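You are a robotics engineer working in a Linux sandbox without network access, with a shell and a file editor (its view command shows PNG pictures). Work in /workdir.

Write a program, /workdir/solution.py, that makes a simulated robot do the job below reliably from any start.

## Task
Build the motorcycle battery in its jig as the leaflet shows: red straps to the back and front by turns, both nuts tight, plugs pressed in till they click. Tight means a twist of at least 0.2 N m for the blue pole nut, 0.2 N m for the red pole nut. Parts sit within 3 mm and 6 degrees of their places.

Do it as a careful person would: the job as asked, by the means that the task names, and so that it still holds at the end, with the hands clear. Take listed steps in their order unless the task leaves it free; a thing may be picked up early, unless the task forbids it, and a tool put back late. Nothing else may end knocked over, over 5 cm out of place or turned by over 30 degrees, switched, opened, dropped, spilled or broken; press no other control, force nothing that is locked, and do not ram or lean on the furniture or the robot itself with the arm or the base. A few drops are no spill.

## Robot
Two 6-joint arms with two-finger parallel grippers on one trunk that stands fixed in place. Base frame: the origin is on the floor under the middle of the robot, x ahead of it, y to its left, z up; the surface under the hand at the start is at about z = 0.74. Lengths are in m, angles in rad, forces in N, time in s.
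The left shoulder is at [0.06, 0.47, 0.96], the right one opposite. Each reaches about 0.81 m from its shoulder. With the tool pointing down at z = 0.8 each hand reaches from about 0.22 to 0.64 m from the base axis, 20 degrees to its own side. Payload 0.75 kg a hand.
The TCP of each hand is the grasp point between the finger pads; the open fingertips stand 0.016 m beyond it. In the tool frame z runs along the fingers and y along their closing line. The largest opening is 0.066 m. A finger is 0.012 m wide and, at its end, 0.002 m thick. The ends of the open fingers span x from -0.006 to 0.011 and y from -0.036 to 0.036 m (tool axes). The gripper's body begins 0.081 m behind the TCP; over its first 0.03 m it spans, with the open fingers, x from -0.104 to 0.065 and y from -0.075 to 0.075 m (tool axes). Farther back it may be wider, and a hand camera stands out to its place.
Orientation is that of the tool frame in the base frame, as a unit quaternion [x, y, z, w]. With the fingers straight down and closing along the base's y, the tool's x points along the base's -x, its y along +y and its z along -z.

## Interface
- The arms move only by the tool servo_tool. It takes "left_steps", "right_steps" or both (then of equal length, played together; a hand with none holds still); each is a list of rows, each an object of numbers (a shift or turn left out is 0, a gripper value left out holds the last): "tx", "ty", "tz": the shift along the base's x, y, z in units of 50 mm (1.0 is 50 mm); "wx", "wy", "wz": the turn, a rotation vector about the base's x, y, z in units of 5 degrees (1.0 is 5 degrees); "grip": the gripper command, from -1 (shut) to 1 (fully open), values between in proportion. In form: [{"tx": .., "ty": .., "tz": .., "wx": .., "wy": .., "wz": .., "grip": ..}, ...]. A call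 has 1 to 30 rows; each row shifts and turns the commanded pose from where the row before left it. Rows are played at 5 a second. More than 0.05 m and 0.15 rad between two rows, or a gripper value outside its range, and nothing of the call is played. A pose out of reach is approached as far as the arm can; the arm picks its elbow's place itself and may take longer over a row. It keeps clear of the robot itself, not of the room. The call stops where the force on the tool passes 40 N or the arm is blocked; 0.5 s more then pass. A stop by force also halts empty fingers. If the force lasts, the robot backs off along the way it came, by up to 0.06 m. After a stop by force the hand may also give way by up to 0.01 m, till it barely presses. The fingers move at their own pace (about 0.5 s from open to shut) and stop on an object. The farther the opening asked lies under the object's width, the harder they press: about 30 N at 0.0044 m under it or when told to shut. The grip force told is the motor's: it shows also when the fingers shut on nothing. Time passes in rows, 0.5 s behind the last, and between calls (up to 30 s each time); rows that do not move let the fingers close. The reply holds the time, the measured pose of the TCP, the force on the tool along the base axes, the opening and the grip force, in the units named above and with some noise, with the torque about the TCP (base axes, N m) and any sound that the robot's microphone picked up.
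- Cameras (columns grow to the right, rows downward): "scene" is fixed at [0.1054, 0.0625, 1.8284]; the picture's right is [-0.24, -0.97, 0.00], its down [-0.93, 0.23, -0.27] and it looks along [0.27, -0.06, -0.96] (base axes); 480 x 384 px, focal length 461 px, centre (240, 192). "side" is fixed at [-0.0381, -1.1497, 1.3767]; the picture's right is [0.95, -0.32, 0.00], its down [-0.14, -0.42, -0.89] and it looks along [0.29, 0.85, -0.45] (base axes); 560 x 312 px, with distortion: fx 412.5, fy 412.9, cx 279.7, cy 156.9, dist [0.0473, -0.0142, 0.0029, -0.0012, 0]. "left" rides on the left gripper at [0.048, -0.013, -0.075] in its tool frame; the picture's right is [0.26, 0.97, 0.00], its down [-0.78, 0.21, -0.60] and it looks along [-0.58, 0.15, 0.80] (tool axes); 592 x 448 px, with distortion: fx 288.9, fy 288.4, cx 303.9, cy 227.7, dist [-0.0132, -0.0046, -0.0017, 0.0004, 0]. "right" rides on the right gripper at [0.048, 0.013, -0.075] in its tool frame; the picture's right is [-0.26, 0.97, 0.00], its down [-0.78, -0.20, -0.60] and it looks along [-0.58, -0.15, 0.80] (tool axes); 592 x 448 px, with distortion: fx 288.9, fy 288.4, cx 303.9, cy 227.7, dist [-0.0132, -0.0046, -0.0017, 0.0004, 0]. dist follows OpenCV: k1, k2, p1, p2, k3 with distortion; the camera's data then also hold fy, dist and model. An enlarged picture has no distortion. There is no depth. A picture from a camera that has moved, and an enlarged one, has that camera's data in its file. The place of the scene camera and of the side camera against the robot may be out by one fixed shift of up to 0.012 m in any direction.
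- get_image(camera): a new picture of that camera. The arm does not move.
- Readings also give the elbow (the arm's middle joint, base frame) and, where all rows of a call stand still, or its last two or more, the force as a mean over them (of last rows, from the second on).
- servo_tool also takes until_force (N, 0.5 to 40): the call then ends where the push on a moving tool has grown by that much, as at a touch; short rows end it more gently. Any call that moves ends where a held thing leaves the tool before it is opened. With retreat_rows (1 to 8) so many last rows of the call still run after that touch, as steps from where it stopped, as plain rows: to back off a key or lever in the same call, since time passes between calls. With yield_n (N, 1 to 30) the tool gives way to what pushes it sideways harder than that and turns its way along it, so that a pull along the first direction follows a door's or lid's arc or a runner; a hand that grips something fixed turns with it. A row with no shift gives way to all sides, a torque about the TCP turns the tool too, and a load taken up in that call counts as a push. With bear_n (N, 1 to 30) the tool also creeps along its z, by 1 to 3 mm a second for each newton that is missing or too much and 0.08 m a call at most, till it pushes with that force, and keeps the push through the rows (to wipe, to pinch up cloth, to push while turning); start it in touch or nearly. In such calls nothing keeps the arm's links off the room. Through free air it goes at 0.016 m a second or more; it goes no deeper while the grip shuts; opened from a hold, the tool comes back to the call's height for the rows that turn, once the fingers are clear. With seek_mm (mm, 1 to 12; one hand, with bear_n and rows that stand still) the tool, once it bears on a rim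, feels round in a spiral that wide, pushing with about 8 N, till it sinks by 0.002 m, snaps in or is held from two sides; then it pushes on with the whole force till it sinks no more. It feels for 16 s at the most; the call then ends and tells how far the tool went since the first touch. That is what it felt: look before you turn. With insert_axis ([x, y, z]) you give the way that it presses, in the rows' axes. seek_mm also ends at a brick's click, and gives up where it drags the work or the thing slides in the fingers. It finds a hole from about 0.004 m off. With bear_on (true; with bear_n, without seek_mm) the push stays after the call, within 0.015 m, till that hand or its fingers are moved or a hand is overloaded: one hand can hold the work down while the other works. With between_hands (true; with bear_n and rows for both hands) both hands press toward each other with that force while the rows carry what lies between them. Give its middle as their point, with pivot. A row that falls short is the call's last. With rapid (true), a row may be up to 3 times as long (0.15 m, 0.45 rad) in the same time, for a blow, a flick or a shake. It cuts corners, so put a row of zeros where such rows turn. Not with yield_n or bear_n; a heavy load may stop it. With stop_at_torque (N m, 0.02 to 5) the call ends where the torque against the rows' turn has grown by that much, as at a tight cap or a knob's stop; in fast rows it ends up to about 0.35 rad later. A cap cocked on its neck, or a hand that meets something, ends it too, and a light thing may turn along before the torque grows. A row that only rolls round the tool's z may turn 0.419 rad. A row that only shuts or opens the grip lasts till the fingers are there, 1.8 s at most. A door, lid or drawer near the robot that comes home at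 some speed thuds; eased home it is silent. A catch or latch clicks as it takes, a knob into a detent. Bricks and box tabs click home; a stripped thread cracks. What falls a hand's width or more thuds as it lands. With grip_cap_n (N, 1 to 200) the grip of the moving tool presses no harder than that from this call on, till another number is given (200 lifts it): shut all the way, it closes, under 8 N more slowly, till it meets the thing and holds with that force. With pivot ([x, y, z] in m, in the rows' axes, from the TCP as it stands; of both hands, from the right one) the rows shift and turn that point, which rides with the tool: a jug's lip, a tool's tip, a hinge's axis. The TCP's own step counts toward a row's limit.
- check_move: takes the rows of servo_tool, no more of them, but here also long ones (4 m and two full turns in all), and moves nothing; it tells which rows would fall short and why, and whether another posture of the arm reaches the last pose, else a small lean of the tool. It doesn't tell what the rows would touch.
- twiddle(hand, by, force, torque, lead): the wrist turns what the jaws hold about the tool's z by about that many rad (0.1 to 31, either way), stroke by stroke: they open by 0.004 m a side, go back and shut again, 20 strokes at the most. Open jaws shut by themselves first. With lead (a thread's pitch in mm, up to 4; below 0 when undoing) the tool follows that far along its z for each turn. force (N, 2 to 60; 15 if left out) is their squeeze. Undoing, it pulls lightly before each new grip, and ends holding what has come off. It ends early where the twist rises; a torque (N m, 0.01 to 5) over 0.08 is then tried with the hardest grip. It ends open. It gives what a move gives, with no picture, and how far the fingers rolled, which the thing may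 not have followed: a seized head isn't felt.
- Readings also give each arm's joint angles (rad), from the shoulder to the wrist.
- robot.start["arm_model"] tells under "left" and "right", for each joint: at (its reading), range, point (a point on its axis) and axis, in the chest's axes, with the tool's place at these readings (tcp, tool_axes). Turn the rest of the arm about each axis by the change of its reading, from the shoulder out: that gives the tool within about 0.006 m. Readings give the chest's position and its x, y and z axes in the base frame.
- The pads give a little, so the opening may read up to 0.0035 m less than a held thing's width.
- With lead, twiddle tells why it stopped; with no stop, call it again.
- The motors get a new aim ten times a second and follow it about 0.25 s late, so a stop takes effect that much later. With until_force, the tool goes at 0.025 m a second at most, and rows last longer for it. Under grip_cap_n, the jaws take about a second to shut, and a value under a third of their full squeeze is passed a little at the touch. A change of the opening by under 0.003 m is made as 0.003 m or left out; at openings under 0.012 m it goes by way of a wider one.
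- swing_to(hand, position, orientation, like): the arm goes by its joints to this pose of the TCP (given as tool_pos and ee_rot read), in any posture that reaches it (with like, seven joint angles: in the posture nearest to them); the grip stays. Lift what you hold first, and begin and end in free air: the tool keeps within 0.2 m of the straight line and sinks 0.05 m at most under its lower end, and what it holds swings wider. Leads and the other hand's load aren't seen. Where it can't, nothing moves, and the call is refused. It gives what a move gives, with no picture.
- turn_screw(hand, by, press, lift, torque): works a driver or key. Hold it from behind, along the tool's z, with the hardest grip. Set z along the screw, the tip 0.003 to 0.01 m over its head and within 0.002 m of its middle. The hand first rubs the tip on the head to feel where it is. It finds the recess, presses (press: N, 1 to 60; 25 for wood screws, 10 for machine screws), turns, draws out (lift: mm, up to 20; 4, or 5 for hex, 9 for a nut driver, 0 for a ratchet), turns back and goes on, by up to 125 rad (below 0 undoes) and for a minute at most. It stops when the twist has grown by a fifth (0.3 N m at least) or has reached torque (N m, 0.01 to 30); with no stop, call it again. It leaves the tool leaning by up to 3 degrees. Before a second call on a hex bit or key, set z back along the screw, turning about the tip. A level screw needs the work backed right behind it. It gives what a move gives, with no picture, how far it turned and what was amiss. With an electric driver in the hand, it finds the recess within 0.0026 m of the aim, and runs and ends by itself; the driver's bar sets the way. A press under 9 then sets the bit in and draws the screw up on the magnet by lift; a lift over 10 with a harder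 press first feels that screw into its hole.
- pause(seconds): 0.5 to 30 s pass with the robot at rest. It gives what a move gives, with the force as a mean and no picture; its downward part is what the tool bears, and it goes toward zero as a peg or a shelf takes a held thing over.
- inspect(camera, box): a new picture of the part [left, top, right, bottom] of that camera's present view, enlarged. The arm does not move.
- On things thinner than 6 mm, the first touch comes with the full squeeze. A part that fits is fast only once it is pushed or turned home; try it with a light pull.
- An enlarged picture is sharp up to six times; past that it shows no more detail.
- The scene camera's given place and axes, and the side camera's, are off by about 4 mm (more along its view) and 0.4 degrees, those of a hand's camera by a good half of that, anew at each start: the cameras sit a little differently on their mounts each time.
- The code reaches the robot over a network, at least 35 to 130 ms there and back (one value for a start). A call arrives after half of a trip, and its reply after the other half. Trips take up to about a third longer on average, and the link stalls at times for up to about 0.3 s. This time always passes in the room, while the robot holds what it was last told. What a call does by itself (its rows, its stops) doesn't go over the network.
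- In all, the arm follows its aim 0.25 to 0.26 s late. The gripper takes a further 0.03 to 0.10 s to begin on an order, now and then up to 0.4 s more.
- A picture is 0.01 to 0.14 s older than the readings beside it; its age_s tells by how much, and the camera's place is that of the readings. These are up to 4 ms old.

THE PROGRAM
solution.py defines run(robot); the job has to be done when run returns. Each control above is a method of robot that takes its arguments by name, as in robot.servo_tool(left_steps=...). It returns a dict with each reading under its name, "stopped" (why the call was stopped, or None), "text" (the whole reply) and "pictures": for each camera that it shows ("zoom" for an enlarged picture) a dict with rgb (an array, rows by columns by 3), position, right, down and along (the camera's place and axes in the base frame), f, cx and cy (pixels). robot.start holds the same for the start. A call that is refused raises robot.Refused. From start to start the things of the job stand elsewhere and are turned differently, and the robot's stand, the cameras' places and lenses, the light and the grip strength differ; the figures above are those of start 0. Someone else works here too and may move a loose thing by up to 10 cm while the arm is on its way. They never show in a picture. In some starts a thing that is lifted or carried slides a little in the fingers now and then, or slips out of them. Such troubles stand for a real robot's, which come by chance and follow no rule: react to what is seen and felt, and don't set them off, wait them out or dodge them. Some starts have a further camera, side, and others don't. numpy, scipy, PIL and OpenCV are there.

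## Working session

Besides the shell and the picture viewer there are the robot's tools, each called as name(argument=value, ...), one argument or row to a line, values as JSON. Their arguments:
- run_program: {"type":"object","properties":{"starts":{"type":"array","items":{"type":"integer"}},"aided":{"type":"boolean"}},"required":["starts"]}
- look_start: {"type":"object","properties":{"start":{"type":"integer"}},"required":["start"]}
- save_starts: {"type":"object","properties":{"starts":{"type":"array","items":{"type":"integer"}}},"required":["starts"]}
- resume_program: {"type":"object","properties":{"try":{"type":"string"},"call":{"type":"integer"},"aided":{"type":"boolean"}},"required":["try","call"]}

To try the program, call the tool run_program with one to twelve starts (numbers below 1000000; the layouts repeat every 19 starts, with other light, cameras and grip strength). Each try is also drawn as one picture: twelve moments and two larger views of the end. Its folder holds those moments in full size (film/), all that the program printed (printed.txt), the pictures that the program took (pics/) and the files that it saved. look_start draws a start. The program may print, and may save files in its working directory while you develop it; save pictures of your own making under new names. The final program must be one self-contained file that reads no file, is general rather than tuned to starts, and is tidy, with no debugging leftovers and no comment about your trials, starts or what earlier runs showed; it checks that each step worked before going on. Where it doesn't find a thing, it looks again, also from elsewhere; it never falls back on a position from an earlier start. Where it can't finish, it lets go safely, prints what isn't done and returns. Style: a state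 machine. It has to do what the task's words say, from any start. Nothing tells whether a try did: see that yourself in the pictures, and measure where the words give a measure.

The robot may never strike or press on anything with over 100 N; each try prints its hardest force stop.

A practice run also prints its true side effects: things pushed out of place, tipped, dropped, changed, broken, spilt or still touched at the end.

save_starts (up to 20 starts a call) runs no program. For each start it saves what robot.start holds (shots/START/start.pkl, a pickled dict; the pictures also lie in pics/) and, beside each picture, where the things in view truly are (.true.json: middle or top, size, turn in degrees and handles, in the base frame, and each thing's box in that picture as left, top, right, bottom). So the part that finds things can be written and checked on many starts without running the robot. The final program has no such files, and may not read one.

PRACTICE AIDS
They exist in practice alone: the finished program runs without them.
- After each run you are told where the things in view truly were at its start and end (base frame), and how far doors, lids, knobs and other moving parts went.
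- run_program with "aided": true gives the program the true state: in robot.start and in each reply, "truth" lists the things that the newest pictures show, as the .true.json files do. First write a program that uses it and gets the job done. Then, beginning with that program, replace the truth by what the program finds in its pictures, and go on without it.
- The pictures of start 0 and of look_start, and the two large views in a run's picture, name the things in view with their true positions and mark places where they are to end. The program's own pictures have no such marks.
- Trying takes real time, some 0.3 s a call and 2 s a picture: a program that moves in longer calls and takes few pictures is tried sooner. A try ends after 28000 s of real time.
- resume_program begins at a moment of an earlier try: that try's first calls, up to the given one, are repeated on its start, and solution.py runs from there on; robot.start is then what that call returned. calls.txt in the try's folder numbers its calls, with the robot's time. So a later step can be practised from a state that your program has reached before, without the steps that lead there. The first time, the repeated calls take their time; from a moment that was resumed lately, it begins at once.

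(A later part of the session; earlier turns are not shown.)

```bash
cd /workdir; cat src/s7_skills.py
```

```text
# ---------------------------------------------------------------- handling parts

LIGHT = 5           # N with which the fingers push a part about, or let it swing


def allow(level, height, tilt=1.0, turn=1.0):
    return np.array([level * MM, level * MM, height * MM, tilt * DEG, tilt * DEG, turn * DEG])


class Hand(Arm):
    """An arm with what it holds."""

    def __init__(self, robot, name):
        super().__init__(robot, name)
        self.part, self.hold = None, None       # hold: the part's pose in the tool's axes
        self.width = 0.0                        # of the part, between the fingers
        self.parked = False

    def foot(self):
        return FINGERTIP if self.part is None else self.hold[:3, 3]

    def held_pose(self):
        return self.tool() @ self.hold

    def load(self):
        """Points all over the hand and what it holds, in the tool's axes."""
        return np.r_[HAND_CLOUD, apply(self.hold, self.part.kind.cloud)]

    def offset(self, tool):
        """Where the fingertips, or the foot of what they hold, are against where they would be at a pose."""
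        return apply(self.tool(), self.foot()) - apply(tool, self.foot())

    # Moving

    def upright_path(self, tool, start, end, step=0.025):
        heights = np.linspace(start, end, int(abs(end - start) / step) + 2)[1:]
        return [self.joints_for(hover(self, tool, h, self.foot())) for h in heights]

    def lift(self, height, step=0.008):
        self.play(self.upright_path(self.tool(), 0, height, step))

    def rise(self):
        height = TRAVEL - apply(self.tool(), self.foot())[2]
        if height > 0.005:
            self.lift(height, 0.025)

    def travel(self, tool):
        self.parked = False
        self.rise()
        self.sweep(tool, self.foot())

    def approach(self, table, tool, height):
        """Goes to a height above a pose: with a load by a low way if there is one, or else over the top of everything."""
        route = self.part and low_route(self, table, hover(self, tool, height, self.foot()))
        if route:
            self.play([self.joints_for(pose) for pose in route + route[-1:] * 2])
            top = apply(route[-1], self.foot())[2] - apply(tool, self.foot())[2]
        else:
            top = max(height, TRAVEL - apply(tool, self.foot())[2])
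            self.travel(hover(self, tool, top, self.foot()))
        if top > height + MM and np.linalg.norm(self.offset(raised(tool, top))) < 0.03:
            path = self.upright_path(tool, top, height)
            self.play(path + path[-1:] * 2)
        if np.linalg.norm(self.offset(raised(tool, height))) > 0.02:
            raise Blocked

    def draw_out(self, table):
        """Takes a group from between its neighbours toward the robot, if that way is free."""
        relief, load = Relief(table.obstacles(self.part), 9 * MM), self.load()
        tools = [moved(self.tool(), -d * table.case[:3, 0]) for d in np.arange(1, 7) * 0.015]
        if all(relief.headroom(apply(tool, load)).min() > 6 * MM and self.strain(tool) < 1 and trunk_gap(self, tool) > 0.008
               for tool in tools):
            self.play([self.joints_for(tool) for tool in tools])

    def park(self, aside=0.42):
        if self.parked != aside:
            self.travel(frame((0.25, -aside * self.side, 1.03), hand_axes(0, 0)))
            self.parked = aside

    def lower(self, tool, end, force, step=2.5 * MM, enough=-np.inf):
        """Goes down toward a height above a pose till it is low enough or held back; gives the height it got to.

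        The joints' friction can stop a move too, so a stop only counts if the next try gets no farther.
        """
        height = self.offset(tool)[2]
        for attempt in range(5):
            arrived = self.play(self.upright_path(tool, height, end, step), touching=True, until_force=force + attempt)
            before, height = height, self.offset(tool)[2]
            if arrived or height < enough or attempt and before - height < 0.4 * MM:
                break
        return height

    # Looking

    def view_of(self, table, shape, pose, spare, but=()):
        view = look(self, around(shape, pose, spare))
        view.blockers += table.blockers([self.part, *but])
        if self.part:
            view.blockers.append((self.part.kind.shape, self.held_pose(), 0.5 * MM))
        return view

    def register(self, table, shape, pose):
        """The shift and turn by which the case, or its cover, shows off its pose from here."""
        view = self.view_of(table, shape, pose, 0, [shape])
        fit = view.search(shape, [pose], seen_from(self, pose) + spread(2 * MM, 0.4 * DEG), 6 * MM)
        return fit.pose @ inverse(pose) if fit.score > 0.35 else np.eye(4)

    def post_shift(self, table, top):
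        """How far a post, which has some play, stands off the pose of its top."""
        view = self.view_of(table, POST, top, 6 * MM, [part for part in table.parts if part.fitted])
        fit = view.search(POST, [top], spread(np.array([1.2, 1.2, 0.3]) * MM, 0.1 * DEG), 2 * MM)
        return (fit.pose - top)[:3, 3] * (fit.score > 0.4)

    def inspect_hold(self):
        """Measures how the part sits in the fingers, in which it may have slid and turned."""
        kind, pose, tool = self.part.kind, self.held_pose(), self.tool()
        if self.opening < self.width - 7 * MM:
            raise Lost
        covariance = carried(inverse(self.hold) @ frame(FINGERTIP),
                             spread(np.array([2, 0.5, 2]) * MM, np.array([1, 6, 1.5]) * DEG))
        best = None
        for pitch, reach in ((6, 4 * MM), (60, 10 * MM)):
            poses = [tool @ turned_about(FINGERTIP, rot_y(a * DEG)) @ self.hold
                     for a in sorted(range(-pitch, pitch + 1, 6), key=abs)]
            view = look(self, np.concatenate([around(kind.shape, guess, reach) for guess in poses]))
            fit = view.search(kind.shape, poses, covariance, reach)
            best = fit if best is None or fit.score > best.score + 0.1 else best
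            if best.score > 0.45:
                break
        if best.score > 0.35:
            self.hold = inverse(tool) @ best.pose

    # Taking and leaving

    def reach_down(self, tool):
        """Brings the open fingers around a part; tells whether they got there."""
        for height in (0.02, 0.012):
            if not self.go(raised(tool, height), 0.008):
                return False
            self.align(raised(tool, height), allow(1.8, 4, 2, 2), FINGERTIP, 2)
        depth = 0.0
        for _ in range(3):
            height = self.lower(tool, -depth, 6, 3 * MM, 1.5 * MM)
            if height < 1.5 * MM:
                break
            depth += min(height, 6 * MM)
        if np.linalg.norm(self.offset(tool)[:2]) > 2 * MM or self.offset(tool)[2] < -3 * MM:
            self.align(raised(tool, max(self.offset(tool)[2], 0)), allow(2, 2.5, 2, 2), FINGERTIP, 3)
        return np.linalg.norm(self.offset(tool)[:2]) < 5 * MM and abs(self.offset(tool)[2]) < 4 * MM

    def close_on(self, part, grasp, width, squeeze):
        """Shuts the fingers, gently till they have centred the part, and tells whether they have it."""
        for _ in range(3):
            self.grip(0, grip_cap_n=LIGHT)
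            if self.opening < width + 3 * MM:
                break
        if squeeze > LIGHT:
            self.grip(0, grip_cap_n=squeeze)
        if not width - 7 * MM < self.opening < width + 3 * MM:
            return False
        slip = untwist(frame(-FINGERTIP) @ inverse(self.tool()) @ part.pose @ grasp @ frame(FINGERTIP))
        self.part, self.width, part.supplied = part, width, False
        self.hold = frame(FINGERTIP) @ twist(slip * (1, 0, 1, 0, 1, 0)) @ frame(-FINGERTIP) @ inverse(grasp)
        return True

    def swing_up(self, grasp):
        """Raises a lightly held group over its foot, so that it swings upright between the fingers."""
        pose, tool = self.held_pose(), self.tool()
        spoke = apply(tool, FINGERTIP) - pose[:3, 3]
        swing = rotvec(Rotation.align_vectors([UP], [spoke])[0].as_matrix())
        path = [moved(tool, rot(t * swing) @ spoke - spoke + t * (TABLE - pose[2, 3]) * UP * (pose[2, 3] < TABLE + 0.012))
                for t in np.linspace(0.1, 1, 12)]
        self.play([self.joints_for(pose) for pose in path], touching=True)
        self.lift(0.012, 4 * MM)
        self.grip(0, grip_cap_n=BY_STRAPS.squeeze)
        self.hold = inverse(grasp)
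        self.inspect_hold()

    def release(self):
        part, self.part = self.part, None
        part.pose = self.held_pose()
        self.grip(self.width + 6 * MM)
        self.lift(0.035)

    # Fitting

    def tap(self, target, step, inside):
        """Lowers the part over a target till it is held back or inside; gives where its foot got to."""
        tool = target @ inverse(self.hold)
        above = raised(tool, step.entry + 5 * MM)
        self.go(above, 5 * MM)
        self.align(above, allow(0.6 * step.catch / MM, 2.5, 1.2, 6 if step.kind.round else 0.8), self.foot(), 4)
        self.lower(tool, step.entry - step.depth - 8 * MM, 5, 1.5 * MM, inside)
        return self.offset(tool)

    def enter(self, target, step):
        """Taps where the way in most likely is, till the part goes in. Each miss rules a place out.

        A nut only sinks a little, which is told against a tap on the rim of its post.
        """
        places = np.array(list(itertools.product(np.arange(-6, 6.1, 0.5), repeat=2))) * MM
        ray = unit((target - self.camera())[:2, 3])
        belief = np.exp(-((places @ ray / (1.7 * MM)) ** 2 + (places @ (ray[1], -ray[0]) / MM) ** 2) / 2)

        def takes(place):
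            return np.exp(-(np.linalg.norm(places - place, axis=-1) / step.catch) ** 4)

        inside = step.entry - step.depth
        if step.kind in NUTS:
            rim = self.tap(moved(target, 4 * MM * unit(self.tool()[:3, 1] * (1, 1, 0))), step, inside)[2]
            inside = np.clip(rim - step.entry, -1.5 * MM, 1.5 * MM) + step.entry - 1.5 * MM
        for attempt in range(6):
            if attempt or step.kind in NUTS:
                self.lift(5 * MM, 3 * MM)
                self.inspect_hold()
            aim = places[np.argmax(takes(places[:, None]) @ belief)]
            reached = self.tap(moved(target, (*aim, 0)), step, inside)
            if reached[2] < inside:
                return True
            belief *= 1 - 0.9 * takes(aim + reached[:2])
        return False

    def push_home(self, target):
        """Lowers a part that has gone in till it sits; gives its height over the target."""
        tool = target @ inverse(self.hold)
        for _ in range(2):
            tool = moved(tool, self.offset(tool) * (0.5, 0.5, 0))
            height = self.lower(tool, -5 * MM, 6, 4 * MM if self.offset(tool)[2] > 0.03 else 1.5 * MM, 2 * MM)
            if height < 2.5 * MM:
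                break
        return height

    def push_till_click(self, tool):
        for force in (13, 20, 27):
            if not self.clicked:
                self.play(self.upright_path(tool, self.offset(tool)[2], -(4 + 0.7 * force) * MM, 1.5 * MM),
                          touching=True, until_force=force)
        self.play([self.q])

    def press(self, point):
        """Presses down on a point with the shut fingertips till there is a click."""
        R = self.tool()[:3, :3]
        corner = FINGERTIP - (5 * MM * np.sign(R[2, 0]) if abs(R[2, 0]) > 0.15 else 0, 0, 0)
        tool = frame(point - R @ corner, R)
        self.grip(0, grip_cap_n=15)
        self.go(raised(tool, 0.008), 0.008)
        self.align(raised(tool, 0.008), allow(1.5, 3, 3, 5), FINGERTIP, 3)
        self.push_till_click(tool)
        self.lift(0.03)

    def screw_on(self, nut, lean, first, last, height):
        """Turns a nut that stands so high over its seat, stroke by stroke; tells whether it got tight."""
        seat, grip = raised(nut.pose, -height), nut.kind.grip

        def grasp(turn, rise):
            return raised(seat, rise) @ grip.grasp(turn, 0, lean)

        def arc(start, end, rise, sink=0.0):
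            count = int(abs(end - start) / 0.135) + 1
            return [self.joints_for(grasp(start + (end - start) * k / count, rise - sink * k / count))
                    for k in range(1, count + 1)]

        def turn_now(near):
            return near + difference(self.tool(), grasp(near, 0))[5]

        turn, turned, firm = first, 0.0, 0
        while turned < 2 * np.pi * (height / PITCH + 4):
            rise = max(height - turned / (2 * np.pi) * PITCH, 0)
            self.play(arc(turn, first, rise))
            self.align(grasp(first, rise), allow(1.2, 2, 2, 5), grip.pad, 2)
            self.grip(0, grip_cap_n=grip.squeeze)
            if self.opening < grip.width - 4 * MM:
                return False
            before = self.q[5]
            free = self.play(arc(first, last, rise, (first - last) / (2 * np.pi) * PITCH), True, stop_at_torque=0.2)
            turn = last if free else turn_now(first - min(abs(self.q[5] - before), first - last))
            turned += first - turn
            while not free and turn > last and self.opening > grip.width - 3.5 * MM:
                self.servo([{'wz': -0.6}, {}, {}], pivot=(seat - self.tool())[:3, 3].tolist())
                turn -= 0.6 * 5 * DEG
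                torque = self.torque @ self.tool()[:3, 2] / self.tool()[2, 2]
                firm += torque > FIRM
                if torque > TIGHT or firm > 4:
                    self.grip(grip.width + 9 * MM)
                    return True
            self.grip(grip.width + 9 * MM)
        return False
```

```bash
cd /workdir; cat src/s6_plan.py; cat dev/ed.py dev/off.py
```

```text
# ---------------------------------------------------------------- the table, and ways to move things

TRAVEL = TABLE + 0.18           # height at which the lowest point of hand and load passes over all else
LOW = TABLE + 0.03              # and at which a load is carried where nothing is in its way
TABLE_FRONT = -0.19             # how far the table can be used in front of the case's middle
RELAY_PLACES = [(0.32, -0.12), (0.32, -0.03), (0.32, 0.03), (0.32, 0.12), (0.52, -0.2), (0.5, 0.28)]
HAND_BODY = [Solid([oblong((-x, x), (-y, y), z) for x, y in ((0.021, 0.076), (0.033, 0.01)) for z in (-0.112, -0.0795)]),
             box((0.02, -0.025, -0.12), (0.067, 0.025, -0.071)),
             box((-0.105, -0.026, -0.14), (-0.02, 0.026, -0.086)),
             column(0, 0, 0.045, -0.25, -0.11)]
HAND_CLOUD = np.concatenate([solid.cloud(0.012) for solid in finger_solids(0.04) + HAND_BODY])
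LEANS = sorted(np.arange(-135, 136, 5) * DEG, key=abs)
MAX_SLANT = 56 * DEG

# gap: how much wider than the part the fingers open; reach and grasp: the tool's pose in the part's axes as
# it takes the part and as it then holds it; target: where the part is to go; last: whether that is its seat.
Move = namedtuple('Move', 'cost arm part grip gap lean reach grasp target last', defaults=[None] * 9)
NO_MOVE = Move(np.inf)


class Part:
    def __init__(self, kind, pose, supplied=False):
        self.kind, self.pose, self.supplied = kind, pose, supplied
        self.fitted = self.on_thread = False
        self.failures = []          # arms and leans with which moving it went wrong

    @property
    def shape(self):
        return self.kind.supplied if self.supplied else self.kind.shape


class Relief:
    """The height of what stands on the table, widened by a margin."""

    CELL, CORNER, SIZE = 3 * MM, np.array([0.0, -0.75]), np.array([300, 500])

    def __init__(self, points, margin):
        heights = np.full(self.SIZE, TABLE)
        np.maximum.at(heights, self.cells(points), points[:, 2])
        size = 2 * round(margin / self.CELL) + 1
        self.heights = cv2.dilate(heights, cv2.getStructuringElement(cv2.MORPH_ELLIPSE, (size, size)))

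    def cells(self, points):
        return tuple(np.moveaxis(np.clip((points[..., :2] - self.CORNER) / self.CELL, 0, self.SIZE - 1).astype(int), -1, 0))

    def headroom(self, points):
        return points[:, 2] - self.heights[self.cells(points)]

    def level(self, view, pixel):
        """The height of the surface on which a small thing that shows at a pixel would lie."""
        ray = view.on_level(pixel, np.arange(TABLE + 0.15, TABLE, -2 * MM)[:, None])
        return self.heights[self.cells(ray[np.argmax(self.headroom(ray) < 6 * MM)])]


class Table:
    """What is known to stand on the table."""

    def __init__(self, case, leaflet):
        self.case, self.leaflet = case, leaflet
        self.middle = np.array([case[0, 3] + TABLE_FRONT + 0.08, 0])        # the place that both arms reach best
        self.parts = []
        walls = CASE.cloud()
        walls = np.r_[walls[walls[:, 2] < RIM - MM], CASE.rows[:, :3]]
        self.fixed = np.r_[apply(case, walls), apply(leaflet, LEAFLET.solids[0][0].cloud(6 * MM))]
        self.pockets = None
        self.holders = Shape()

    def place_holders(self):
        """The rack and the tray are grids of pockets, which are told from the parts that stand in them."""
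        self.pockets = []
        for holder in (RACK, TRAY):
            feet = [apply(inverse(self.case), part.pose[:3, 3]) for part in self.parts
                    if part.supplied and part.kind.holder is holder]
            for a, b in itertools.product(feet, feet):
                foot = apply(self.case, (a[0], b[1], holder.height))
                if np.linalg.norm(a - b) < 0.06 and not self.has_pocket(holder, foot):
                    self.pockets.append((holder, foot))
                    self.fixed = np.r_[self.fixed, apply(frame(foot, self.case[:3, :3]), holder.solid.cloud())]
                    self.holders.solids.append((holder.screen if holder is TRAY else holder.solid, inverse(frame(foot, self.case[:3, :3]))))

    def has_pocket(self, holder, point, aside=0.0):
        """Whether a pocket lies about so far aside of a point; at first any point may have one."""
        return self.pockets is None or any(holder is other and np.linalg.norm((point - foot)[:2]) < aside + 0.012
                                           for other, foot in self.pockets)

    def obstacles(self, but=None):
        return np.concatenate([self.fixed] + [apply(part.pose, part.kind.cloud)
                                              for part in self.parts if part is not but])

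    def neighbours(self, part):
        """The small loose parts close to one."""
        return [other for other in self.parts if other is not part and other.kind.round and not (other.fitted or other.supplied)
                and np.linalg.norm((other.pose - part.pose)[:3, 3]) < 0.05]

    def blockers(self, but=()):
        """The shapes that may hide others, but for some parts or shapes."""
        things = [(part.kind.shape, part.pose) for part in self.parts if part not in but]
        return [(shape, pose, 0.3 * MM) for shape, pose in things + [(CASE, self.case), (LEAFLET, self.leaflet), (self.holders, np.eye(4))]
                if shape not in but]

    def explains(self, view, pixel, colour):
        """Whether a patch of colour is that of a part that is known already."""
        marks = [apply(part.pose, part.kind.mark) for part in self.parts if part.kind.colour == colour]
        return any(np.linalg.norm(view.pixels(mark) - pixel) < 0.012 * view.scale(mark) for mark in marks)

    def has_room_for(self, new):
        """Whether a part that seems new is not just a known one, seen again."""
        return all(np.linalg.norm(apply(part.pose, part.kind.middle) - apply(new.pose, new.kind.middle)) > 0.014
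                   for part in self.parts if part.kind.colour == new.kind.colour and part.kind.round == new.kind.round)

    def free_spots(self, part, rest):
        """Stances with room around them in which the part can be put down: between the arms, or before one."""
        relief = Relief(self.obstacles(part), 3 * MM)
        free = relief.heights == TABLE
        free[:int(max(0.22, self.case[0, 3] + TABLE_FRONT) / relief.CELL)] = False
        room = distance_transform_edt(free) * relief.CELL
        places = np.array(list(itertools.product(np.arange(0.26, 0.66, 0.012), np.arange(-0.36, 0.36, 0.012))))
        for yaw in [0] if part.kind.round and abs(rest[2, 2]) > 0.9 else np.arange(0, 360, 30) * DEG:
            pose = frame(R=rot_z(yaw)) @ rest
            footprint = np.unique(np.round(apply(pose, part.kind.cloud)[:, :2] / (8 * MM)), axis=0) * 8 * MM
            gap = room[relief.cells(places[:, None] + footprint)].min(1)
            merit = np.where(gap > 0.012, np.minimum(gap, 0.05), -1)
            for best in {np.argmax(merit - 0.25 * np.linalg.norm(places - wish, axis=1)) for wish in RELAY_PLACES}:
                if merit[best] > 0:
                    yield Stance(self, part, moved(pose, (*places[best], TABLE)))


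def clearance(tool, solids, points):
    """The least distance of the hand from some points."""
    local, least = apply(inverse(tool), points), 0.012
    for solid in solids:
        near = local[((local > solid.points.min(0) - least) & (local < solid.points.max(0) + least)).all(1)]
        least = min(least, solid.distance(near).min(initial=least))
    return least


def trunk_gap(arm, tool):
    """How far the hand, where the robot reckons it to be, stays from the robot's own trunk."""
    if tool[0, 3] > 0.38:
        return 0.1
    x, y, z = apply(arm.chain(arm.joints_for(tool))[0], HAND_CLOUD).T
    return min(np.maximum(x - 0.18, z - 0.83).min(), np.max([x - 0.15, 0.36 - abs(y), z - 0.95], axis=0).min())


def hover(arm, tool, height, point=FINGERTIP):
    """The pose raised, and tipped toward the shoulder about a point of the tool if it is too far."""
    tool = raised(tool, height)
    pivot = apply(tool, point)
    tip = turned_about(pivot, rot(unit(np.cross(UP, arm.shoulder - pivot)) * DEG))
    for _ in range(35):
        if arm.stretch(tool) < 0.598:
            break
        tool = tip @ tool
    return tool


class Stance:
    """A pose of a part, from which it has to go straight up by so much, and how it can be held there.

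    gap: how much wider than the part the fingers are around it; aside: how far it is off their middle.
    """

    def __init__(self, table, part, pose, rise=0.03, gap=12 * MM, aside=0.0, grip=None):
        self.table, self.part, self.pose, self.rise, self.gap, self.aside = table, part, pose, rise, gap, aside
        self.grip = grip or part.kind.grip_at(pose)
        self.tilt = 0 if self.grip.swings else tilt_of(pose)
        self.floor = min(TABLE, apply(pose, part.kind.cloud)[:, 2].min())
        self.efforts = functools.cache(self.efforts)

    def points(self):
        points = self.table.obstacles(self.part)
        return points[np.linalg.norm(points - self.pose[:3, 3] - 0.1 * UP, axis=1) < 0.27]

    def swing(self, grip, turn):
        """The angle by which the part is off upright about the line between the fingers, if it swings back by itself."""
        return np.arctan2(self.pose[2, :3] @ rot_z(turn)[:, 0], self.pose[2, 2]) if grip.swings else 0

    def reach(self, grip, turn, slide, lean):
        """The tool's pose for a hold."""
        return self.pose @ grip.grasp(turn, slide, lean - self.swing(grip, turn)) @ frame((0, self.aside, 0))

    def efforts(self, arm, grip, lean):
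        """What speaks against each of a grip's holds."""
        if abs(abs(lean) - self.tilt) > MAX_SLANT or np.linalg.norm(self.pose[:3, 3] - arm.shoulder) > 0.95:
            return np.full(len(grip.holds), np.inf)
        return np.array([np.inf if grip.swings and abs(lean - self.swing(grip, turn)) > 92 * DEG else
                         self.effort(arm, grip, self.reach(grip, turn, slide, lean)) + abs(slide) / 0.04
                         for turn, slide in grip.holds])

    def least_effort(self, arms):
        return min(self.efforts(arm, self.grip, lean).min() for arm in arms for lean in LEANS[::3])

    def effort(self, arm, grip, tool, slack=0.0):
        """What speaks against a pose of the tool here; slack widens the limits."""
        slant = np.arccos(np.clip(-tool[2, 2], -1, 1))
        solids = finger_solids(min(grip.width + self.gap, MAX_OPENING))
        lowest = min(apply(tool, finger.points)[:, 2].min() for finger in solids) - self.floor
        if slant > MAX_SLANT + slack / 3 or lowest < -(0.5 + 20 * slack) * MM:
            return np.inf
        if (strain := arm.strain(tool)) >= 1 + slack:
            return np.inf
        strain = max(strain, arm.strain(raised(tool, self.rise)), (0.03 - trunk_gap(arm, tool)) / 0.02)
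        if strain >= 1 + slack:
            return np.inf
        above = hover(arm, tool, 0.07)
        fingers = clearance(tool, solids, self.points)
        body = min(clearance(tool, HAND_BODY, self.points),
                   apply(tool, HAND_CLOUD[HAND_CLOUD[:, 2] < -0.06])[:, 2].min() - TABLE,
                   clearance(above, solids + HAND_BODY, self.points) if above[2, 2] != tool[2, 2] else 1)
        if fingers < (0.5 - 10 * slack) * MM or body < (3 - 10 * slack) * MM:
            return np.inf
        return (0.5 * (slant / (25 * DEG)) ** 2 + (tool[2, 1] / 0.3) ** 2 + 2 * strain ** 2
                + 2 * max(0, 1 - fingers / (5 * MM)) ** 2 + 3 * max(0, 1 - body / (12 * MM)) ** 2)


def skim(arm, relief, goal, corners):
    """The poses in which the held part follows some corners as low as it can; the hand turns on the longest leg."""
    foot, load = arm.foot(), arm.load()
    stops = np.array([apply(arm.tool(), foot), *corners, apply(goal, foot)])
    lengths = np.linalg.norm(np.diff(stops[:, :2], axis=0), axis=1)
    q0, q1, tools = arm.q, arm.joints_for(goal), [arm.tool()]
    for leg, length in enumerate(lengths):
        turning = leg == lengths.argmax()
        count = int(max(length / 0.025, turning * np.abs(q1 - q0).max() / 0.14)) + 1
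        for t in np.arange(1, count + 1) / count:
            tool = arm.tool(q0 + t * (q1 - q0)) if turning else tools[-1]
            tools.append(moved(tool, (1 - t) * stops[leg] + t * stops[leg + 1] - apply(tool, foot)))
    feet = np.array([apply(tool, foot)[2] for tool in tools])
    heights = np.maximum(LOW, feet + [0.014 - relief.headroom(apply(tool, load)).min() for tool in tools])
    heights = maximum_filter1d(heights, 3)
    heights[[0, -1]] = np.maximum(heights, feet)[[0, -1]]
    heights[-2] = heights[-2:].max()
    return [hover(arm, tool, height, foot) for tool, height in zip(tools, heights - feet)]


def low_route(arm, table, goal):
    """The way for a held part on which it would fall least far and into the open; None if there is none."""
    relief, foot = Relief(table.obstacles(arm.part), 0.021), arm.foot()
    start, end = (apply(inverse(table.case) @ tool, foot) for tool in (arm.tool(), goal))
    front = -CASE_X - 0.035 - arm.part.kind.cloud[:, 0].max()
    gate, corner = (front, end[1], end[2]), (front, np.sign(start[1]) * (CASE_Y + 0.07), end[2])
    limit = max(0.9, arm.strain(arm.tool()), arm.strain(goal)) + 0.1

    def risk(tools):
        feet = np.array([apply(inverse(table.case) @ tool, foot) for tool in [arm.tool(), *tools, goal]])
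        near = (feet[:, 0] > front + 0.02) & (np.abs(feet[:, 1]) < CASE_Y + 0.1)
        behind = (feet[:, 0] > 0.02) & (np.abs(feet[:, 1]) < CASE_Y + 0.06)
        return np.linalg.norm(np.diff(feet, axis=0), axis=1) @ (feet[:, 2] * (1 + near + 2 * behind))[1:]

    routes = [skim(arm, relief, goal, [apply(table.case, point) for point in corners])
              for corners in ([], [gate], [corner, gate])]
    return next((tools for tools in sorted(routes, key=risk)
                 if all(arm.strain(tool) < limit and trunk_gap(arm, tool) > 0.008 for tool in tools)), None)


def best_move(arms, start, end, limit=np.inf):
    """The easiest way for one arm to take a part from one stance to another, if it costs less than the limit."""
    part, grip, best = start.part, start.grip, NO_MOVE._replace(cost=limit)
    if grip.swings and end.tilt:
        return NO_MOVE
    for lean, arm in itertools.product((np.pi / 2, -np.pi / 2) if grip.by_ends else LEANS, arms):
        slants = np.abs(abs(lean) - np.array([start.tilt, end.tilt]))
        if slants.max() > MAX_SLANT or 0.5 * (slants ** 2).sum() / (25 * DEG) ** 2 > best.cost:
            continue
        warned = sum(3 for failed in part.failures if failed[0] is arm and abs(failed[1] - lean) < 8 * DEG)
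        picks = start.efforts(arm, grip, lean) + (0.3 if lean < 0 else 0) + warned
        if picks.min() >= best.cost:
            continue
        places = end.efforts(arm, grip, lean)
        i, j = (picks.argmin(), places.argmin()) if part.kind.round else [(picks + places).argmin()] * 2
        if picks[i] + places[j] < best.cost:
            reach, grasp = inverse(part.pose) @ start.reach(grip, *grip.holds[i], lean), grip.grasp(*grip.holds[i], lean)
            target = end.pose @ frame(R=rot_z(grip.holds[j, 0] - grip.holds[i, 0]))
            best = Move(picks[i] + places[j], arm, part, grip, start.gap, lean, reach, grasp, target, False)
    return best if best.arm else NO_MOVE


def awkward(table, part):
    """Costs and stances in which the fingers, as they shut, have to push or turn a small part into their grip."""
    kind = part.kind
    for grip, side, yaw in itertools.product((kind.grip, kind.end_grip), (0, -1, 1), (0, -1, 1)):
        gap = MAX_OPENING - grip.width if side else 12 * MM
        pose = turned_about(apply(part.pose, kind.middle), rot_z(25 * DEG * yaw)) @ part.pose
        yield (2 * abs(side) + 3 * abs(yaw) * np.sin(tilt_of(pose)),
               Stance(table, part, pose, gap=gap, aside=side * (gap / 2 - 6 * MM), grip=grip))


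def relay(arms, starts, spots, goal, best):
    """The first move of a way over spots on the table, if one is easier than the best move so far."""
    detour = 8.0 if goal.part.kind.holder else 4.0
    reached = [(cost, start, None) for cost, start in starts]
    while reached:
        cost, stance, first = reached.pop(min(range(len(reached)), key=lambda k: reached[k][0]))
        if cost >= best.cost:
            break
        if first and stance not in spots:
            continue
        spots = [spot for spot in spots if spot is not stance]
        move = best_move(arms, stance, goal, best.cost - cost)
        if move.arm:
            best = (first or move._replace(last=True))._replace(cost=cost + move.cost)
        for spot in spots if cost + detour < best.cost and cost < 4 * detour else ():
            move = best_move(arms, stance, spot, best.cost - cost - detour)
            if move.arm:
                reached.append((cost + detour + move.cost, spot, first or move))
    return best


def make_room(table, arms):
    """A move that takes a small part away from the middle of the table."""
    def distance(thing):
        return np.linalg.norm(thing.pose[:2, 3] - table.middle)

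    for part in sorted(table.parts, key=distance):
        if part.kind.round and not (part.fitted or part.supplied) and distance(part) < 0.11:
            start = Stance(table, part, part.pose)
            moves = [best_move(arms, start, spot) for spot in table.free_spots(part, np.eye(4)) if distance(spot) > 0.13]
            if any(move.arm for move in moves):
                return min(moves, key=lambda move: move.cost)
    return NO_MOVE


def pushes(table, arms, part):
    """Yields the straight pushes with the shut fingertips that bring a part to a better place."""
    solid, wide = (Relief(table.obstacles(part), margin) for margin in (0, 9 * MM))
    cloud = apply(part.pose, part.kind.cloud)
    low = cloud[cloud[:, 2] < cloud[:, 2].min() + 0.02]
    middle, top = low.mean(0), low[:, 2].max()
    hands = [(arm, frame(R=rot(np.r_[lean, 0] * DEG) @ hand_axes(yaw * DEG, 0)) @ frame(-FINGERTIP)) for arm in arms
             for yaw in range(0, 360, 15) for lean in itertools.product((-32, -18, -6, 6, 18, 32), repeat=2)]
    before, during = (Stance(table, thing, part.pose, gap=0) for thing in (Part(part.kind, None), part))

    def overlap(shift):
        return np.mean(solid.headroom(cloud + shift) < -4 * MM)

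    def trouble(shift):
        return (min(Stance(table, part, moved(part.pose, shift)).least_effort(arms), 15)
                + 40 * np.linalg.norm((middle + shift)[:2] - table.middle))

    now = trouble(np.zeros(3))
    for R in map(rot_z, np.arange(0, 360, 30) * DEG):
        along, across, _ = ((low - middle) @ R).T
        gap = 0.014 * R[:, 0]
        first = np.r_[middle[:2], top - 7 * MM] + along[np.abs(across) < 0.01].min(initial=0) * R[:, 0] - gap
        first[2] = max(first[2], wide.heights[wide.cells(first)] + 3 * MM)
        efforts = [before.effort(arm, SHUT, moved(hand, first), 0.15) for arm, hand in hands]
        for shift in np.outer((0.012, 0.025, 0.05, 0.075, 0.1), R[:, 0]):
            efforts = [effort if effort == np.inf else max(effort, during.effort(arm, SHUT, moved(hand, first + gap + shift), 0.15))
                       for effort, (arm, hand) in zip(efforts, hands)]
            if (min(efforts) == np.inf or first[2] > top - 2 * MM or overlap(shift) > overlap(0) + 0.02
                    or (middle + shift)[0] < table.case[0, 3] + TABLE_FRONT + 0.05):
                break
            if (then := trouble(shift)) < now:
                arm, hand = hands[np.argmin(efforts)]
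                reach = inverse(part.pose) @ moved(hand, first)
                yield Move(then + min(efforts) / 3, arm, part, SHUT, 0, 0, reach, reach, moved(part.pose, gap + shift), False)


def plan(table, arms, parts, goal):
    """The first move on the easiest way to bring one of some like parts to a goal, by way of the table if need be."""
    kind, best = parts[0].kind, NO_MOVE
    starts = [Stance(table, part, part.pose)
              for part in sorted(parts, key=lambda part: np.linalg.norm((part.pose - goal.pose)[:2, 3]))]
    for start in starts:
        move = best_move(arms, start, goal, best.cost - 0.5)
        best = move._replace(last=True) if move.arm else best
    for start, plain in [(start, True) for start in starts] + [(start, False) for start in starts if kind.round]:
        rests = [rest for rest in kind.rests if tilt_of(rest) < min(start.tilt + 0.7, 2)
                 and (kind.round or max(rest[2, 2], rest[2, :3] @ start.pose[2, :3]) > 0.7)]
        spots = [spot for rest in rests for spot in table.free_spots(start.part, rest)] if best.cost > 4 else []
        best = relay(arms, [(0, start)] if plain else awkward(table, start.part), spots, goal, best)
        if best.arm:
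            return best
    if not kind.round and min(start.least_effort(arms) for start in starts) < np.inf:
        best = make_room(table, arms)
    return best if best.arm else min((move for part in parts if not part.supplied for move in pushes(table, arms, part)),
                                     key=lambda move: move.cost, default=NO_MOVE)


def best_stroke(table, arms, nut):
    """The arm, its lean and the highest and lowest turn between which it can best screw a nut on."""
    stance, turns = Stance(table, nut, nut.pose, 0.015, 9 * MM), nut.kind.grip.holds[:, 0]
    best = 0, None
    for lean, arm in itertools.product(np.arange(0, 51, 5) * DEG, arms):
        easy = np.tile(stance.efforts(arm, stance.grip, lean) < 1.7 + 0.5 * (lean / (25 * DEG)) ** 2, 2)
        for first in range(len(turns)):
            count = np.argmin(np.r_[easy[first:first + len(turns) - 3], False]) - 1
            merit = count / (1 + (lean / (30 * DEG)) ** 2)
            if merit > best[0]:
                best = merit, (arm, lean, turns[first] + count * turns[1], turns[first])
    return best[1]
def sub(f,a,b,n=1):
    p='/workdir/src/'+[x for x in __import__('os').listdir('/workdir/src') if x.startswith(f)][0]; t=open(p).read()
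    assert t.count(a)>=1,(f,a)
    assert n==0 or t.count(a)==n,(f,a,t.count(a))
    open(p,'w').write(t.replace(a,b))
def between(f,a,b,new):
    p='/workdir/src/'+[x for x in __import__('os').listdir('/workdir/src') if x.startswith(f)][0]; t=open(p).read()
    assert t.count(a)==1,(f,a,t.count(a)); i=t.index(a); j=t.index(b,i+len(a)) if b else len(t)
    open(p,'w').write(t[:i]+new+t[j:])
exec(open('/workdir/dev/w.py').read().replace('# ---- dev only','exec(open("/workdir/dev/lib.py").read())'))
def load(path):
    job,state,start=restore('/workdir/runs/'+path+'.pkl')

    for h in job.hands: h.robot=Fake(start)
    return job
View.search=_search
def cks(run,a=0,b=9999): return [run+'/'+os.path.basename(f)[:-4] for f in sorted(glob.glob(f'/workdir/runs/{run}/ck*.pkl')) if a<=int(f[-8:-4])<=b]
def pic_view(job,run,name):
    p=json.load(open(f'/workdir/runs/{run}/pics/{name}.json')); p['rgb']=cv2.imread(f'/workdir/runs/{run}/pics/{name}.png')[...,::-1].copy()
    arm=job.hands['right' in name]; q=arm.solve(told_pose(p)@inverse(arm.mount)); v=View(p,arm.camera(q))
    v.blockers=[(hand_shadow(MAX_OPENING),arm.tool(q),1.2*MM)]; return v
def fix_holders(T):
    T.pockets=[(TRAY if h.height==TRAY.height else RACK,f) for h,f in T.pockets]
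```

```bash
cd /workdir; cat src/s1_geometry.py src/s2_arm.py
```

```text
import enum
import functools
import itertools
from collections import Counter, namedtuple

import cv2
import numpy as np
from numpy.lib.stride_tricks import sliding_window_view
from scipy.linalg import block_diag
from scipy.ndimage import distance_transform_edt, gaussian_filter1d, maximum_filter1d
from scipy.spatial import ConvexHull
from scipy.spatial.transform import Rotation

MM = 0.001
DEG = np.pi / 180
UP = np.array([0.0, 0.0, 1.0])
TABLE = 0.74


# ---------------------------------------------------------------- geometry

def rot_y(a):
    return np.array([[np.cos(a), 0, np.sin(a)], [0, 1, 0], [-np.sin(a), 0, np.cos(a)]])


def rot_z(a):
    return np.array([[np.cos(a), -np.sin(a), 0], [np.sin(a), np.cos(a), 0], [0, 0, 1]])


def rot(vector):
    return cv2.Rodrigues(np.array(vector, float))[0]


def rotvec(R):
    return Rotation.from_matrix(R).as_rotvec()


def unit(v):
    return v / (np.linalg.norm(v, axis=-1, keepdims=True) + 1e-12)


def skew(v):
    return np.array([[0, -v[2], v[1]], [v[2], 0, -v[0]], [-v[1], v[0], 0]])


def frame(position=(0, 0, 0), R=None):
    T = np.eye(4)
    T[:3, 3] = position
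    if R is not None:
        T[:3, :3] = R
    return T


def inverse(T):
    return frame(-T[:3, :3].T @ T[:3, 3], T[:3, :3].T)


def apply(T, points):
    return np.asarray(points) @ T[:3, :3].T + T[:3, 3]


def moved(T, shift):
    return frame(shift) @ T


def raised(T, height):
    return moved(T, height * UP)


def twist(x):
    return frame(x[:3], rot(x[3:]))


def untwist(T):
    return np.r_[T[:3, 3], rotvec(T[:3, :3])]


def adjoint(T):
    """Carries a twist from T's own axes into those of its parent."""
    R = T[:3, :3]
    return np.block([[R, skew(T[:3, 3]) @ R], [np.zeros((3, 3)), R]])


def difference(A, B):
    """Shift and turn, in world axes, that lead from frame B to frame A."""
    return np.r_[A[:3, 3] - B[:3, 3], rotvec(A[:3, :3] @ B[:3, :3].T)]


def blend(A, B, t):
    d = difference(B, A) * t
    return frame(A[:3, 3] + d[:3], rot(d[3:]) @ A[:3, :3])


def tilt_of(T):
    return np.arccos(np.clip(T[2, 2], -1, 1))


def hand_axes(yaw, lean):
    """Fingers down and closing level; a positive lean lays the hand over toward its camera."""
    return rot_z(yaw) @ rot_y(np.pi - lean)


def spread(shift, turn):
    """Covariance of a pose from its standard deviations, each a number or three."""
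    return np.diag(np.r_[np.broadcast_to(shift, 3), np.broadcast_to(turn, 3)] ** 2)


def carried(T, covariance):
    """A covariance given in T's own axes, told in those of its parent."""
    return adjoint(T) @ covariance @ adjoint(T).T


def turned_about(point, R):
    return frame(point, R) @ frame(-np.asarray(point))


class Solid:
    """The convex hull of some points."""

    def __init__(self, points):
        self.points = np.array(points, float).reshape(-1, 3)
        hull = ConvexHull(self.points)
        planes, self.triangles = hull.equations, self.points[hull.simplices]
        self.planes = planes[np.unique(np.round(planes, 5), axis=0, return_index=True)[1]]

    def distance(self, points):
        return (points @ self.planes[:, :3].T + self.planes[:, 3]).max(-1)

    def cloud(self, spacing=4 * MM):
        """Points all over its surface."""
        points = []
        for a, b, c in self.triangles:
            n = int(np.linalg.norm([a - b, b - c, c - a], axis=1).max() / spacing) + 1
            i, j = np.triu_indices(n + 1)
            points.append(a + np.outer(i / n, b - a) + np.outer(1 - j / n, c - a))
        points = np.concatenate(points)
        return points[np.unique(np.round(points / spacing), axis=0, return_index=True)[1]]

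    def hides(self, points, eye, margin=0.0):
        a = points @ self.planes[:, :3].T + self.planes[:, 3] - margin
        b = self.planes[:, :3] @ eye + self.planes[:, 3] - margin
        with np.errstate(divide='ignore', invalid='ignore'):
            t = a / (a - b)
        enter = np.where(a > 0, np.where(b > 0, 2, t), 0).max(1)
        leave = np.where((b > 0) & (a <= 0), t, 1).min(1)
        return enter < leave


def box(low, high):
    return Solid(list(itertools.product(*zip(low, high))))


def polygon(x, y, z, radius, corners=24):
    a = np.arange(corners) * 2 * np.pi / corners
    return np.c_[x + radius * np.cos(a), y + radius * np.sin(a), np.full(corners, z)]


def oblong(x, y, z):
    return np.array([(x[0], y[0], z), (x[1], y[0], z), (x[1], y[1], z), (x[0], y[1], z)])


def column(x, y, radius, bottom, top):
    return Solid([polygon(x, y, z, radius, 12) for z in (bottom, top)])


# ---------------------------------------------------------------- one arm

UPPER_ARM, ELBOW_ANGLE, FOREARM, HAND = 0.30585, 0.19595, 0.3, 0.1997
MAX_OPENING = 0.066
FRICTION = np.array([3.2, 12.0, 6.5, 2.6, 3.0, 2.4]) * 1e-3     # rad by which each joint trails
DROOP = np.array([0, 2.6, 2.0, 10.0, 8.0, 0]) * 1e-3            # rad by which it sinks for each N m

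# What the readings leave out: joint offsets, sag, stand, link lengths and camera mount.
OFFSET, SAG, STAND, LENGTH, MOUNT = np.s_[0:6], np.s_[6:12], np.s_[12:15], np.s_[15:17], np.s_[17:23]
ERROR_SIZES = np.r_[[0.04] * 6, 1e-6, 0.002, 0.003, 0.01, 0.012, 1e-6, [0.012] * 3, [0.002] * 2,
                    0.003, 0.003, 0.004, [0.005] * 3]


class Lost(Exception):
    """The part is no longer between the fingers."""


class Blocked(Exception):
    """The hand did not get where it was sent."""


class Arm:
    """Kinematics, calibration and motion of one arm. Poses are true poses, not read ones."""

    def __init__(self, robot, name):
        self.robot, self.name = robot, name
        self.side = -1 if name == 'left' else 1
        start = robot.start
        self.shoulder = np.add(start['chest position'], start['arm_model'][name]['point'][1])
        self.errors = np.zeros(len(ERROR_SIZES))
        self.doubt = np.diag(ERROR_SIZES ** 2)
        self.sightings = []
        self.lag = np.zeros(6)
        self.clicked = False
        self.read(start)
        self.mount = inverse(self.chain(self.q)[0]) @ told_pose(start['pictures'][name])
        self.lens = self.mount

    def chain(self, q, stretch=(0, 0)):
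        """The tool's pose, and a point on and the axis of each joint."""
        waist = rot_z(self.side * q[0])
        elbow = self.shoulder + waist @ rot_y(q[1] + ELBOW_ANGLE)[:, 2] * (UPPER_ARM + stretch[0])
        forearm = waist @ rot_y(q[1] + q[2])
        wrist = elbow + forearm[:, 2] * (FOREARM + stretch[1])
        fork = forearm @ rot_z(self.side * q[3])
        R = fork @ rot_y(q[4]) @ rot_z(self.side * q[5])
        points = np.array([self.shoulder, self.shoulder, elbow, wrist, wrist, wrist])
        axes = np.array([self.side * UP, waist[:, 1], waist[:, 1],
                         self.side * forearm[:, 2], fork[:, 1], self.side * R[:, 2]])
        return frame(wrist + R[:, 2] * HAND, R), points, axes

    def jacobian(self, q, point):
        _, points, axes = self.chain(q)
        return np.c_[np.cross(axes, point - points), axes].T

    def weight_torques(self, q):
        tool, points, axes = self.chain(q)
        centres = np.array([0.3 * points[1] + 0.7 * points[2], 0.4 * points[2] + 0.6 * points[3],
                            apply(tool, (-0.012, 0, -0.12))])
        borne = np.array([[8, 7, 7.4]] * 2 + [[0, 7, 7.4]] + [[0, 0, 7.4]] * 3)
        levers = borne @ centres - borne.sum(1)[:, None] * points
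        return levers[:, 0] * axes[:, 1] - levers[:, 1] * axes[:, 0]

    def solve(self, tool):
        """The joint angles of the ideal arm for a pose; one too far is approached."""
        wrist = tool[:3, 3] - tool[:3, 2] * HAND - self.shoulder
        d = min(np.linalg.norm(wrist), UPPER_ARM + FOREARM - 0.003)
        heading = np.arctan2(wrist[1], wrist[0])
        fall = np.arctan2(np.hypot(*wrist[:2]), wrist[2])
        upper = fall - np.arccos((UPPER_ARM ** 2 + d * d - FOREARM ** 2) / (2 * UPPER_ARM * d))
        lower = fall + np.arccos((FOREARM ** 2 + d * d - UPPER_ARM ** 2) / (2 * FOREARM * d))
        M = (rot_z(heading) @ rot_y(lower)).T @ tool[:3, :3]
        return np.array([self.side * heading, upper - ELBOW_ANGLE, lower - upper + ELBOW_ANGLE,
                         self.side * np.arctan2(M[1, 2], M[0, 2]), np.arccos(np.clip(M[2, 2], -1, 1)),
                         self.side * np.arctan2(M[2, 1], -M[2, 0])])

    def bend(self, q):
        return self.errors[OFFSET] + self.errors[SAG] * self.weight_torques(q)

    def camera(self, q=None):
        q = self.q if q is None else q
        flange = self.chain(q + self.bend(q), self.errors[LENGTH])[0]
        return moved(flange, self.errors[STAND]) @ twist(self.errors[MOUNT]) @ self.mount

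    def tool(self, q=None):
        return self.camera(q) @ inverse(self.lens)

    def flange(self, tool):
        return moved(tool @ self.lens @ inverse(twist(self.errors[MOUNT]) @ self.mount), -self.errors[STAND])

    def joints_for(self, tool):
        """The joint readings at which the tool truly has this pose."""
        flange = self.flange(tool)
        q = self.solve(flange)
        q = self.solve(moved(flange, self.chain(q)[0][:3, 3] - self.chain(q, self.errors[LENGTH])[0][:3, 3]))
        return q - self.bend(q - self.errors[OFFSET])

    def stretch(self, tool):
        """How far the wrist is from the shoulder."""
        flange = self.flange(tool)
        return np.linalg.norm(flange[:3, 3] - flange[:3, 2] * HAND - self.shoulder) - self.errors[LENGTH].sum()

    def strain(self, tool):
        """0 for an easy pose, 1 or more for one at the arm's limits."""
        stretch = self.stretch(tool)
        if not 0.2 < stretch < 0.6:
            return 9.0
        q = self.joints_for(tool)
        return max(0, (stretch - 0.55) / 0.048, (q[1] - 1.08) / 0.115, (q[2] - 2.6) / 0.3, (abs(q[3]) - 1.3) / 0.6,
                   (0.55 - q[4]) / 0.3, (q[4] - 2.0) / 0.13, (abs(q[5]) - 2.6) / 0.35)

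    # Calibration

    def sensitivity(self, q):
        """How the camera shifts and turns, in world axes, with each of the errors."""
        flange, points, axes = self.chain(q + self.bend(q))
        eye = apply(flange, self.mount[:3, 3])
        joints = self.jacobian(q + self.bend(q), eye)
        shifts = np.c_[np.eye(3), unit(points[2] - points[1]), unit(points[3] - points[2])]
        return np.c_[joints, joints * self.weight_torques(q), np.r_[shifts, 0 * shifts],
                     adjoint(moved(flange, -eye))]

    def calibrate(self):
        """Fits the errors to the sightings: joint readings, the camera's pose seen there, its covariance."""
        for _ in range(3):
            information = np.diag(ERROR_SIZES ** -2.0)
            pull = -information @ self.errors
            for q, camera, covariance in self.sightings:
                miss = difference(camera, self.camera(q))
                weight = np.linalg.inv(covariance + spread(0.4 * MM, 0.1 * DEG))
                if len(self.sightings) > 4:
                    weight = weight / (1 + miss @ weight @ miss / 30)
                J = self.sensitivity(q)
                information += J.T @ weight @ J
                pull += J.T @ weight @ miss
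            self.errors += np.linalg.solve(information, pull)
        self.doubt = np.linalg.inv(information)

    def camera_covariance(self):
        J = self.sensitivity(self.q)
        return J @ self.doubt @ J.T + spread(0.5 * MM, 0.15 * DEG)

    # Motion

    def read(self, reply):
        """Takes the joint angles that agree best with the readings of the joints and of the tool."""
        self.reply = reply
        q = np.delete(np.array(reply[self.name + '_joint angles'], float), 2)
        tool = frame(reply[self.name + '_tool_pos'], Rotation.from_quat(reply[self.name + '_ee_rot']).as_matrix())
        trust = np.repeat([1 / 0.13, 1 / 0.9], 3)
        A = np.r_[self.jacobian(q, tool[:3, 3]) * trust[:, None], np.eye(6) / 0.6]
        self.q = q + np.linalg.lstsq(A, np.r_[difference(tool, self.chain(q)[0]) * trust, np.zeros(6)], rcond=None)[0]
        self.opening = reply[self.name + '_opening']
        self.force = np.array(reply[self.name + '_contact_force'])
        self.torque = np.array(reply[self.name + '_torque'])

    def command(self, q, lag):
        return self.chain(q + lag - DROOP * self.weight_torques(q))[0]

    def rows_between(self, A, B):
        step = difference(B, A)
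        count = int(max(np.linalg.norm(step[:3]) / 0.048, np.linalg.norm(step[3:]) / 0.145)) + 1
        values = np.r_[step[:3] / 0.05, step[3:] / (5 * DEG)] / count
        return [dict(zip(('tx', 'ty', 'tz', 'wx', 'wy', 'wz'), map(float, values))) for _ in range(count)]

    def servo(self, rows, **options):
        """Tells whether all rows were played."""
        self.read(self.robot.servo_tool(**{self.name + '_steps': rows}, **options))
        text = self.reply['text']
        self.clicked |= any(sound in text.partition('heard')[2] for sound in ('snap', 'click'))
        if not self.reply['stopped'] and 'out of reach' not in text:
            return True
        self.lag = np.zeros(6)
        if 'left the tool' in text:
            raise Lost
        return False

    def play(self, path, touching=False, **options):
        """Passes through joint readings, a row each, leading every joint by what it trails."""
        q, lag, way = self.q.copy(), self.lag.copy(), np.zeros(6)
        last = self.command(q, lag)
        rows = []
        for target in path:
            moving = np.abs(target - q) > 0.0008
            way = np.where(moving, np.sign(target - q), way)
            lag = np.where(way != 0, way * FRICTION, np.clip(lag, -FRICTION, FRICTION))
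            q = np.where(moving, target, q)
            aim = self.command(q, lag)
            rows += self.rows_between(last, aim)
            last = aim
        for k in range(0, len(rows), 30):
            if not self.servo(rows[k:k + 30], **options):
                return False
        self.lag = lag + q - self.q
        if not touching:
            self.lag = np.clip(self.lag, -FRICTION, FRICTION)
        return True

    def line(self, goal, step=0.03, start=None):
        """Joint readings along the straight way to a pose."""
        start = self.tool() if start is None else start
        d = difference(goal, start)
        count = int(max(np.linalg.norm(d[:3]) / step, np.linalg.norm(d[3:]) / (4 * step))) + 1
        return [self.joints_for(blend(start, goal, k / count)) for k in range(1, count + 1)]

    def sweep(self, goal, low=np.zeros(3), **options):
        """A long way by the joints, on which a point of the tool does not sink below the straight line."""
        q0, q1 = self.q, self.joints_for(goal)
        A, B = self.chain(q0)[0], self.chain(q1)[0]
        turns = np.abs(q1 - q0)
        count = int(max(np.linalg.norm(B[:3, 3] - A[:3, 3]) / 0.036, turns[3:].sum() / 0.2, turns.max() / 0.13)) + 2
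        path = []
        for t in np.arange(1, count + 1) / count:
            q = (1 - t) * q0 + t * q1
            tool = self.chain(q)[0]
            dip = ((1 - t) * apply(A, low) + t * apply(B, low) - apply(tool, low))[2]
            path.append(np.r_[self.solve(raised(tool, dip))[:3], q[3:]] if dip > 0.002 else q)
        return self.play(path + path[-1:] * 2, **options)

    def go(self, goal, step=0.03, rest=1, **options):
        path = self.line(goal, step)
        return self.play(path + path[-1:] * rest, **options)

    def grip(self, opening, **options):
        """Moves the fingers alone."""
        row = {'grip': float(np.clip(2 * opening / MAX_OPENING - 1, -1, 1))}
        before = self.q
        self.servo([row], **options)
        self.lag += before - self.q

    def align(self, goal, allowed, point=np.zeros(3), tries=6):
        """Corrects the pose till a point of the tool is within the allowed shifts and turns of its place."""
        for attempt in range(tries + 1):
            now = self.tool() @ frame(point)
            miss = difference(goal @ frame(point), now) / allowed
            if np.hypot(*miss[:2]) < 1 and np.abs(miss).max() < 1:
                return True
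            if attempt < tries:
                A = np.r_[self.jacobian(self.q, now[:3, 3]) / allowed[:, None], np.diag(0.15 / 0.003 * FRICTION / 0.004)]
                self.play([self.q + np.linalg.lstsq(A, np.r_[miss, np.zeros(6)], rcond=None)[0]] * 2)
        return False
```

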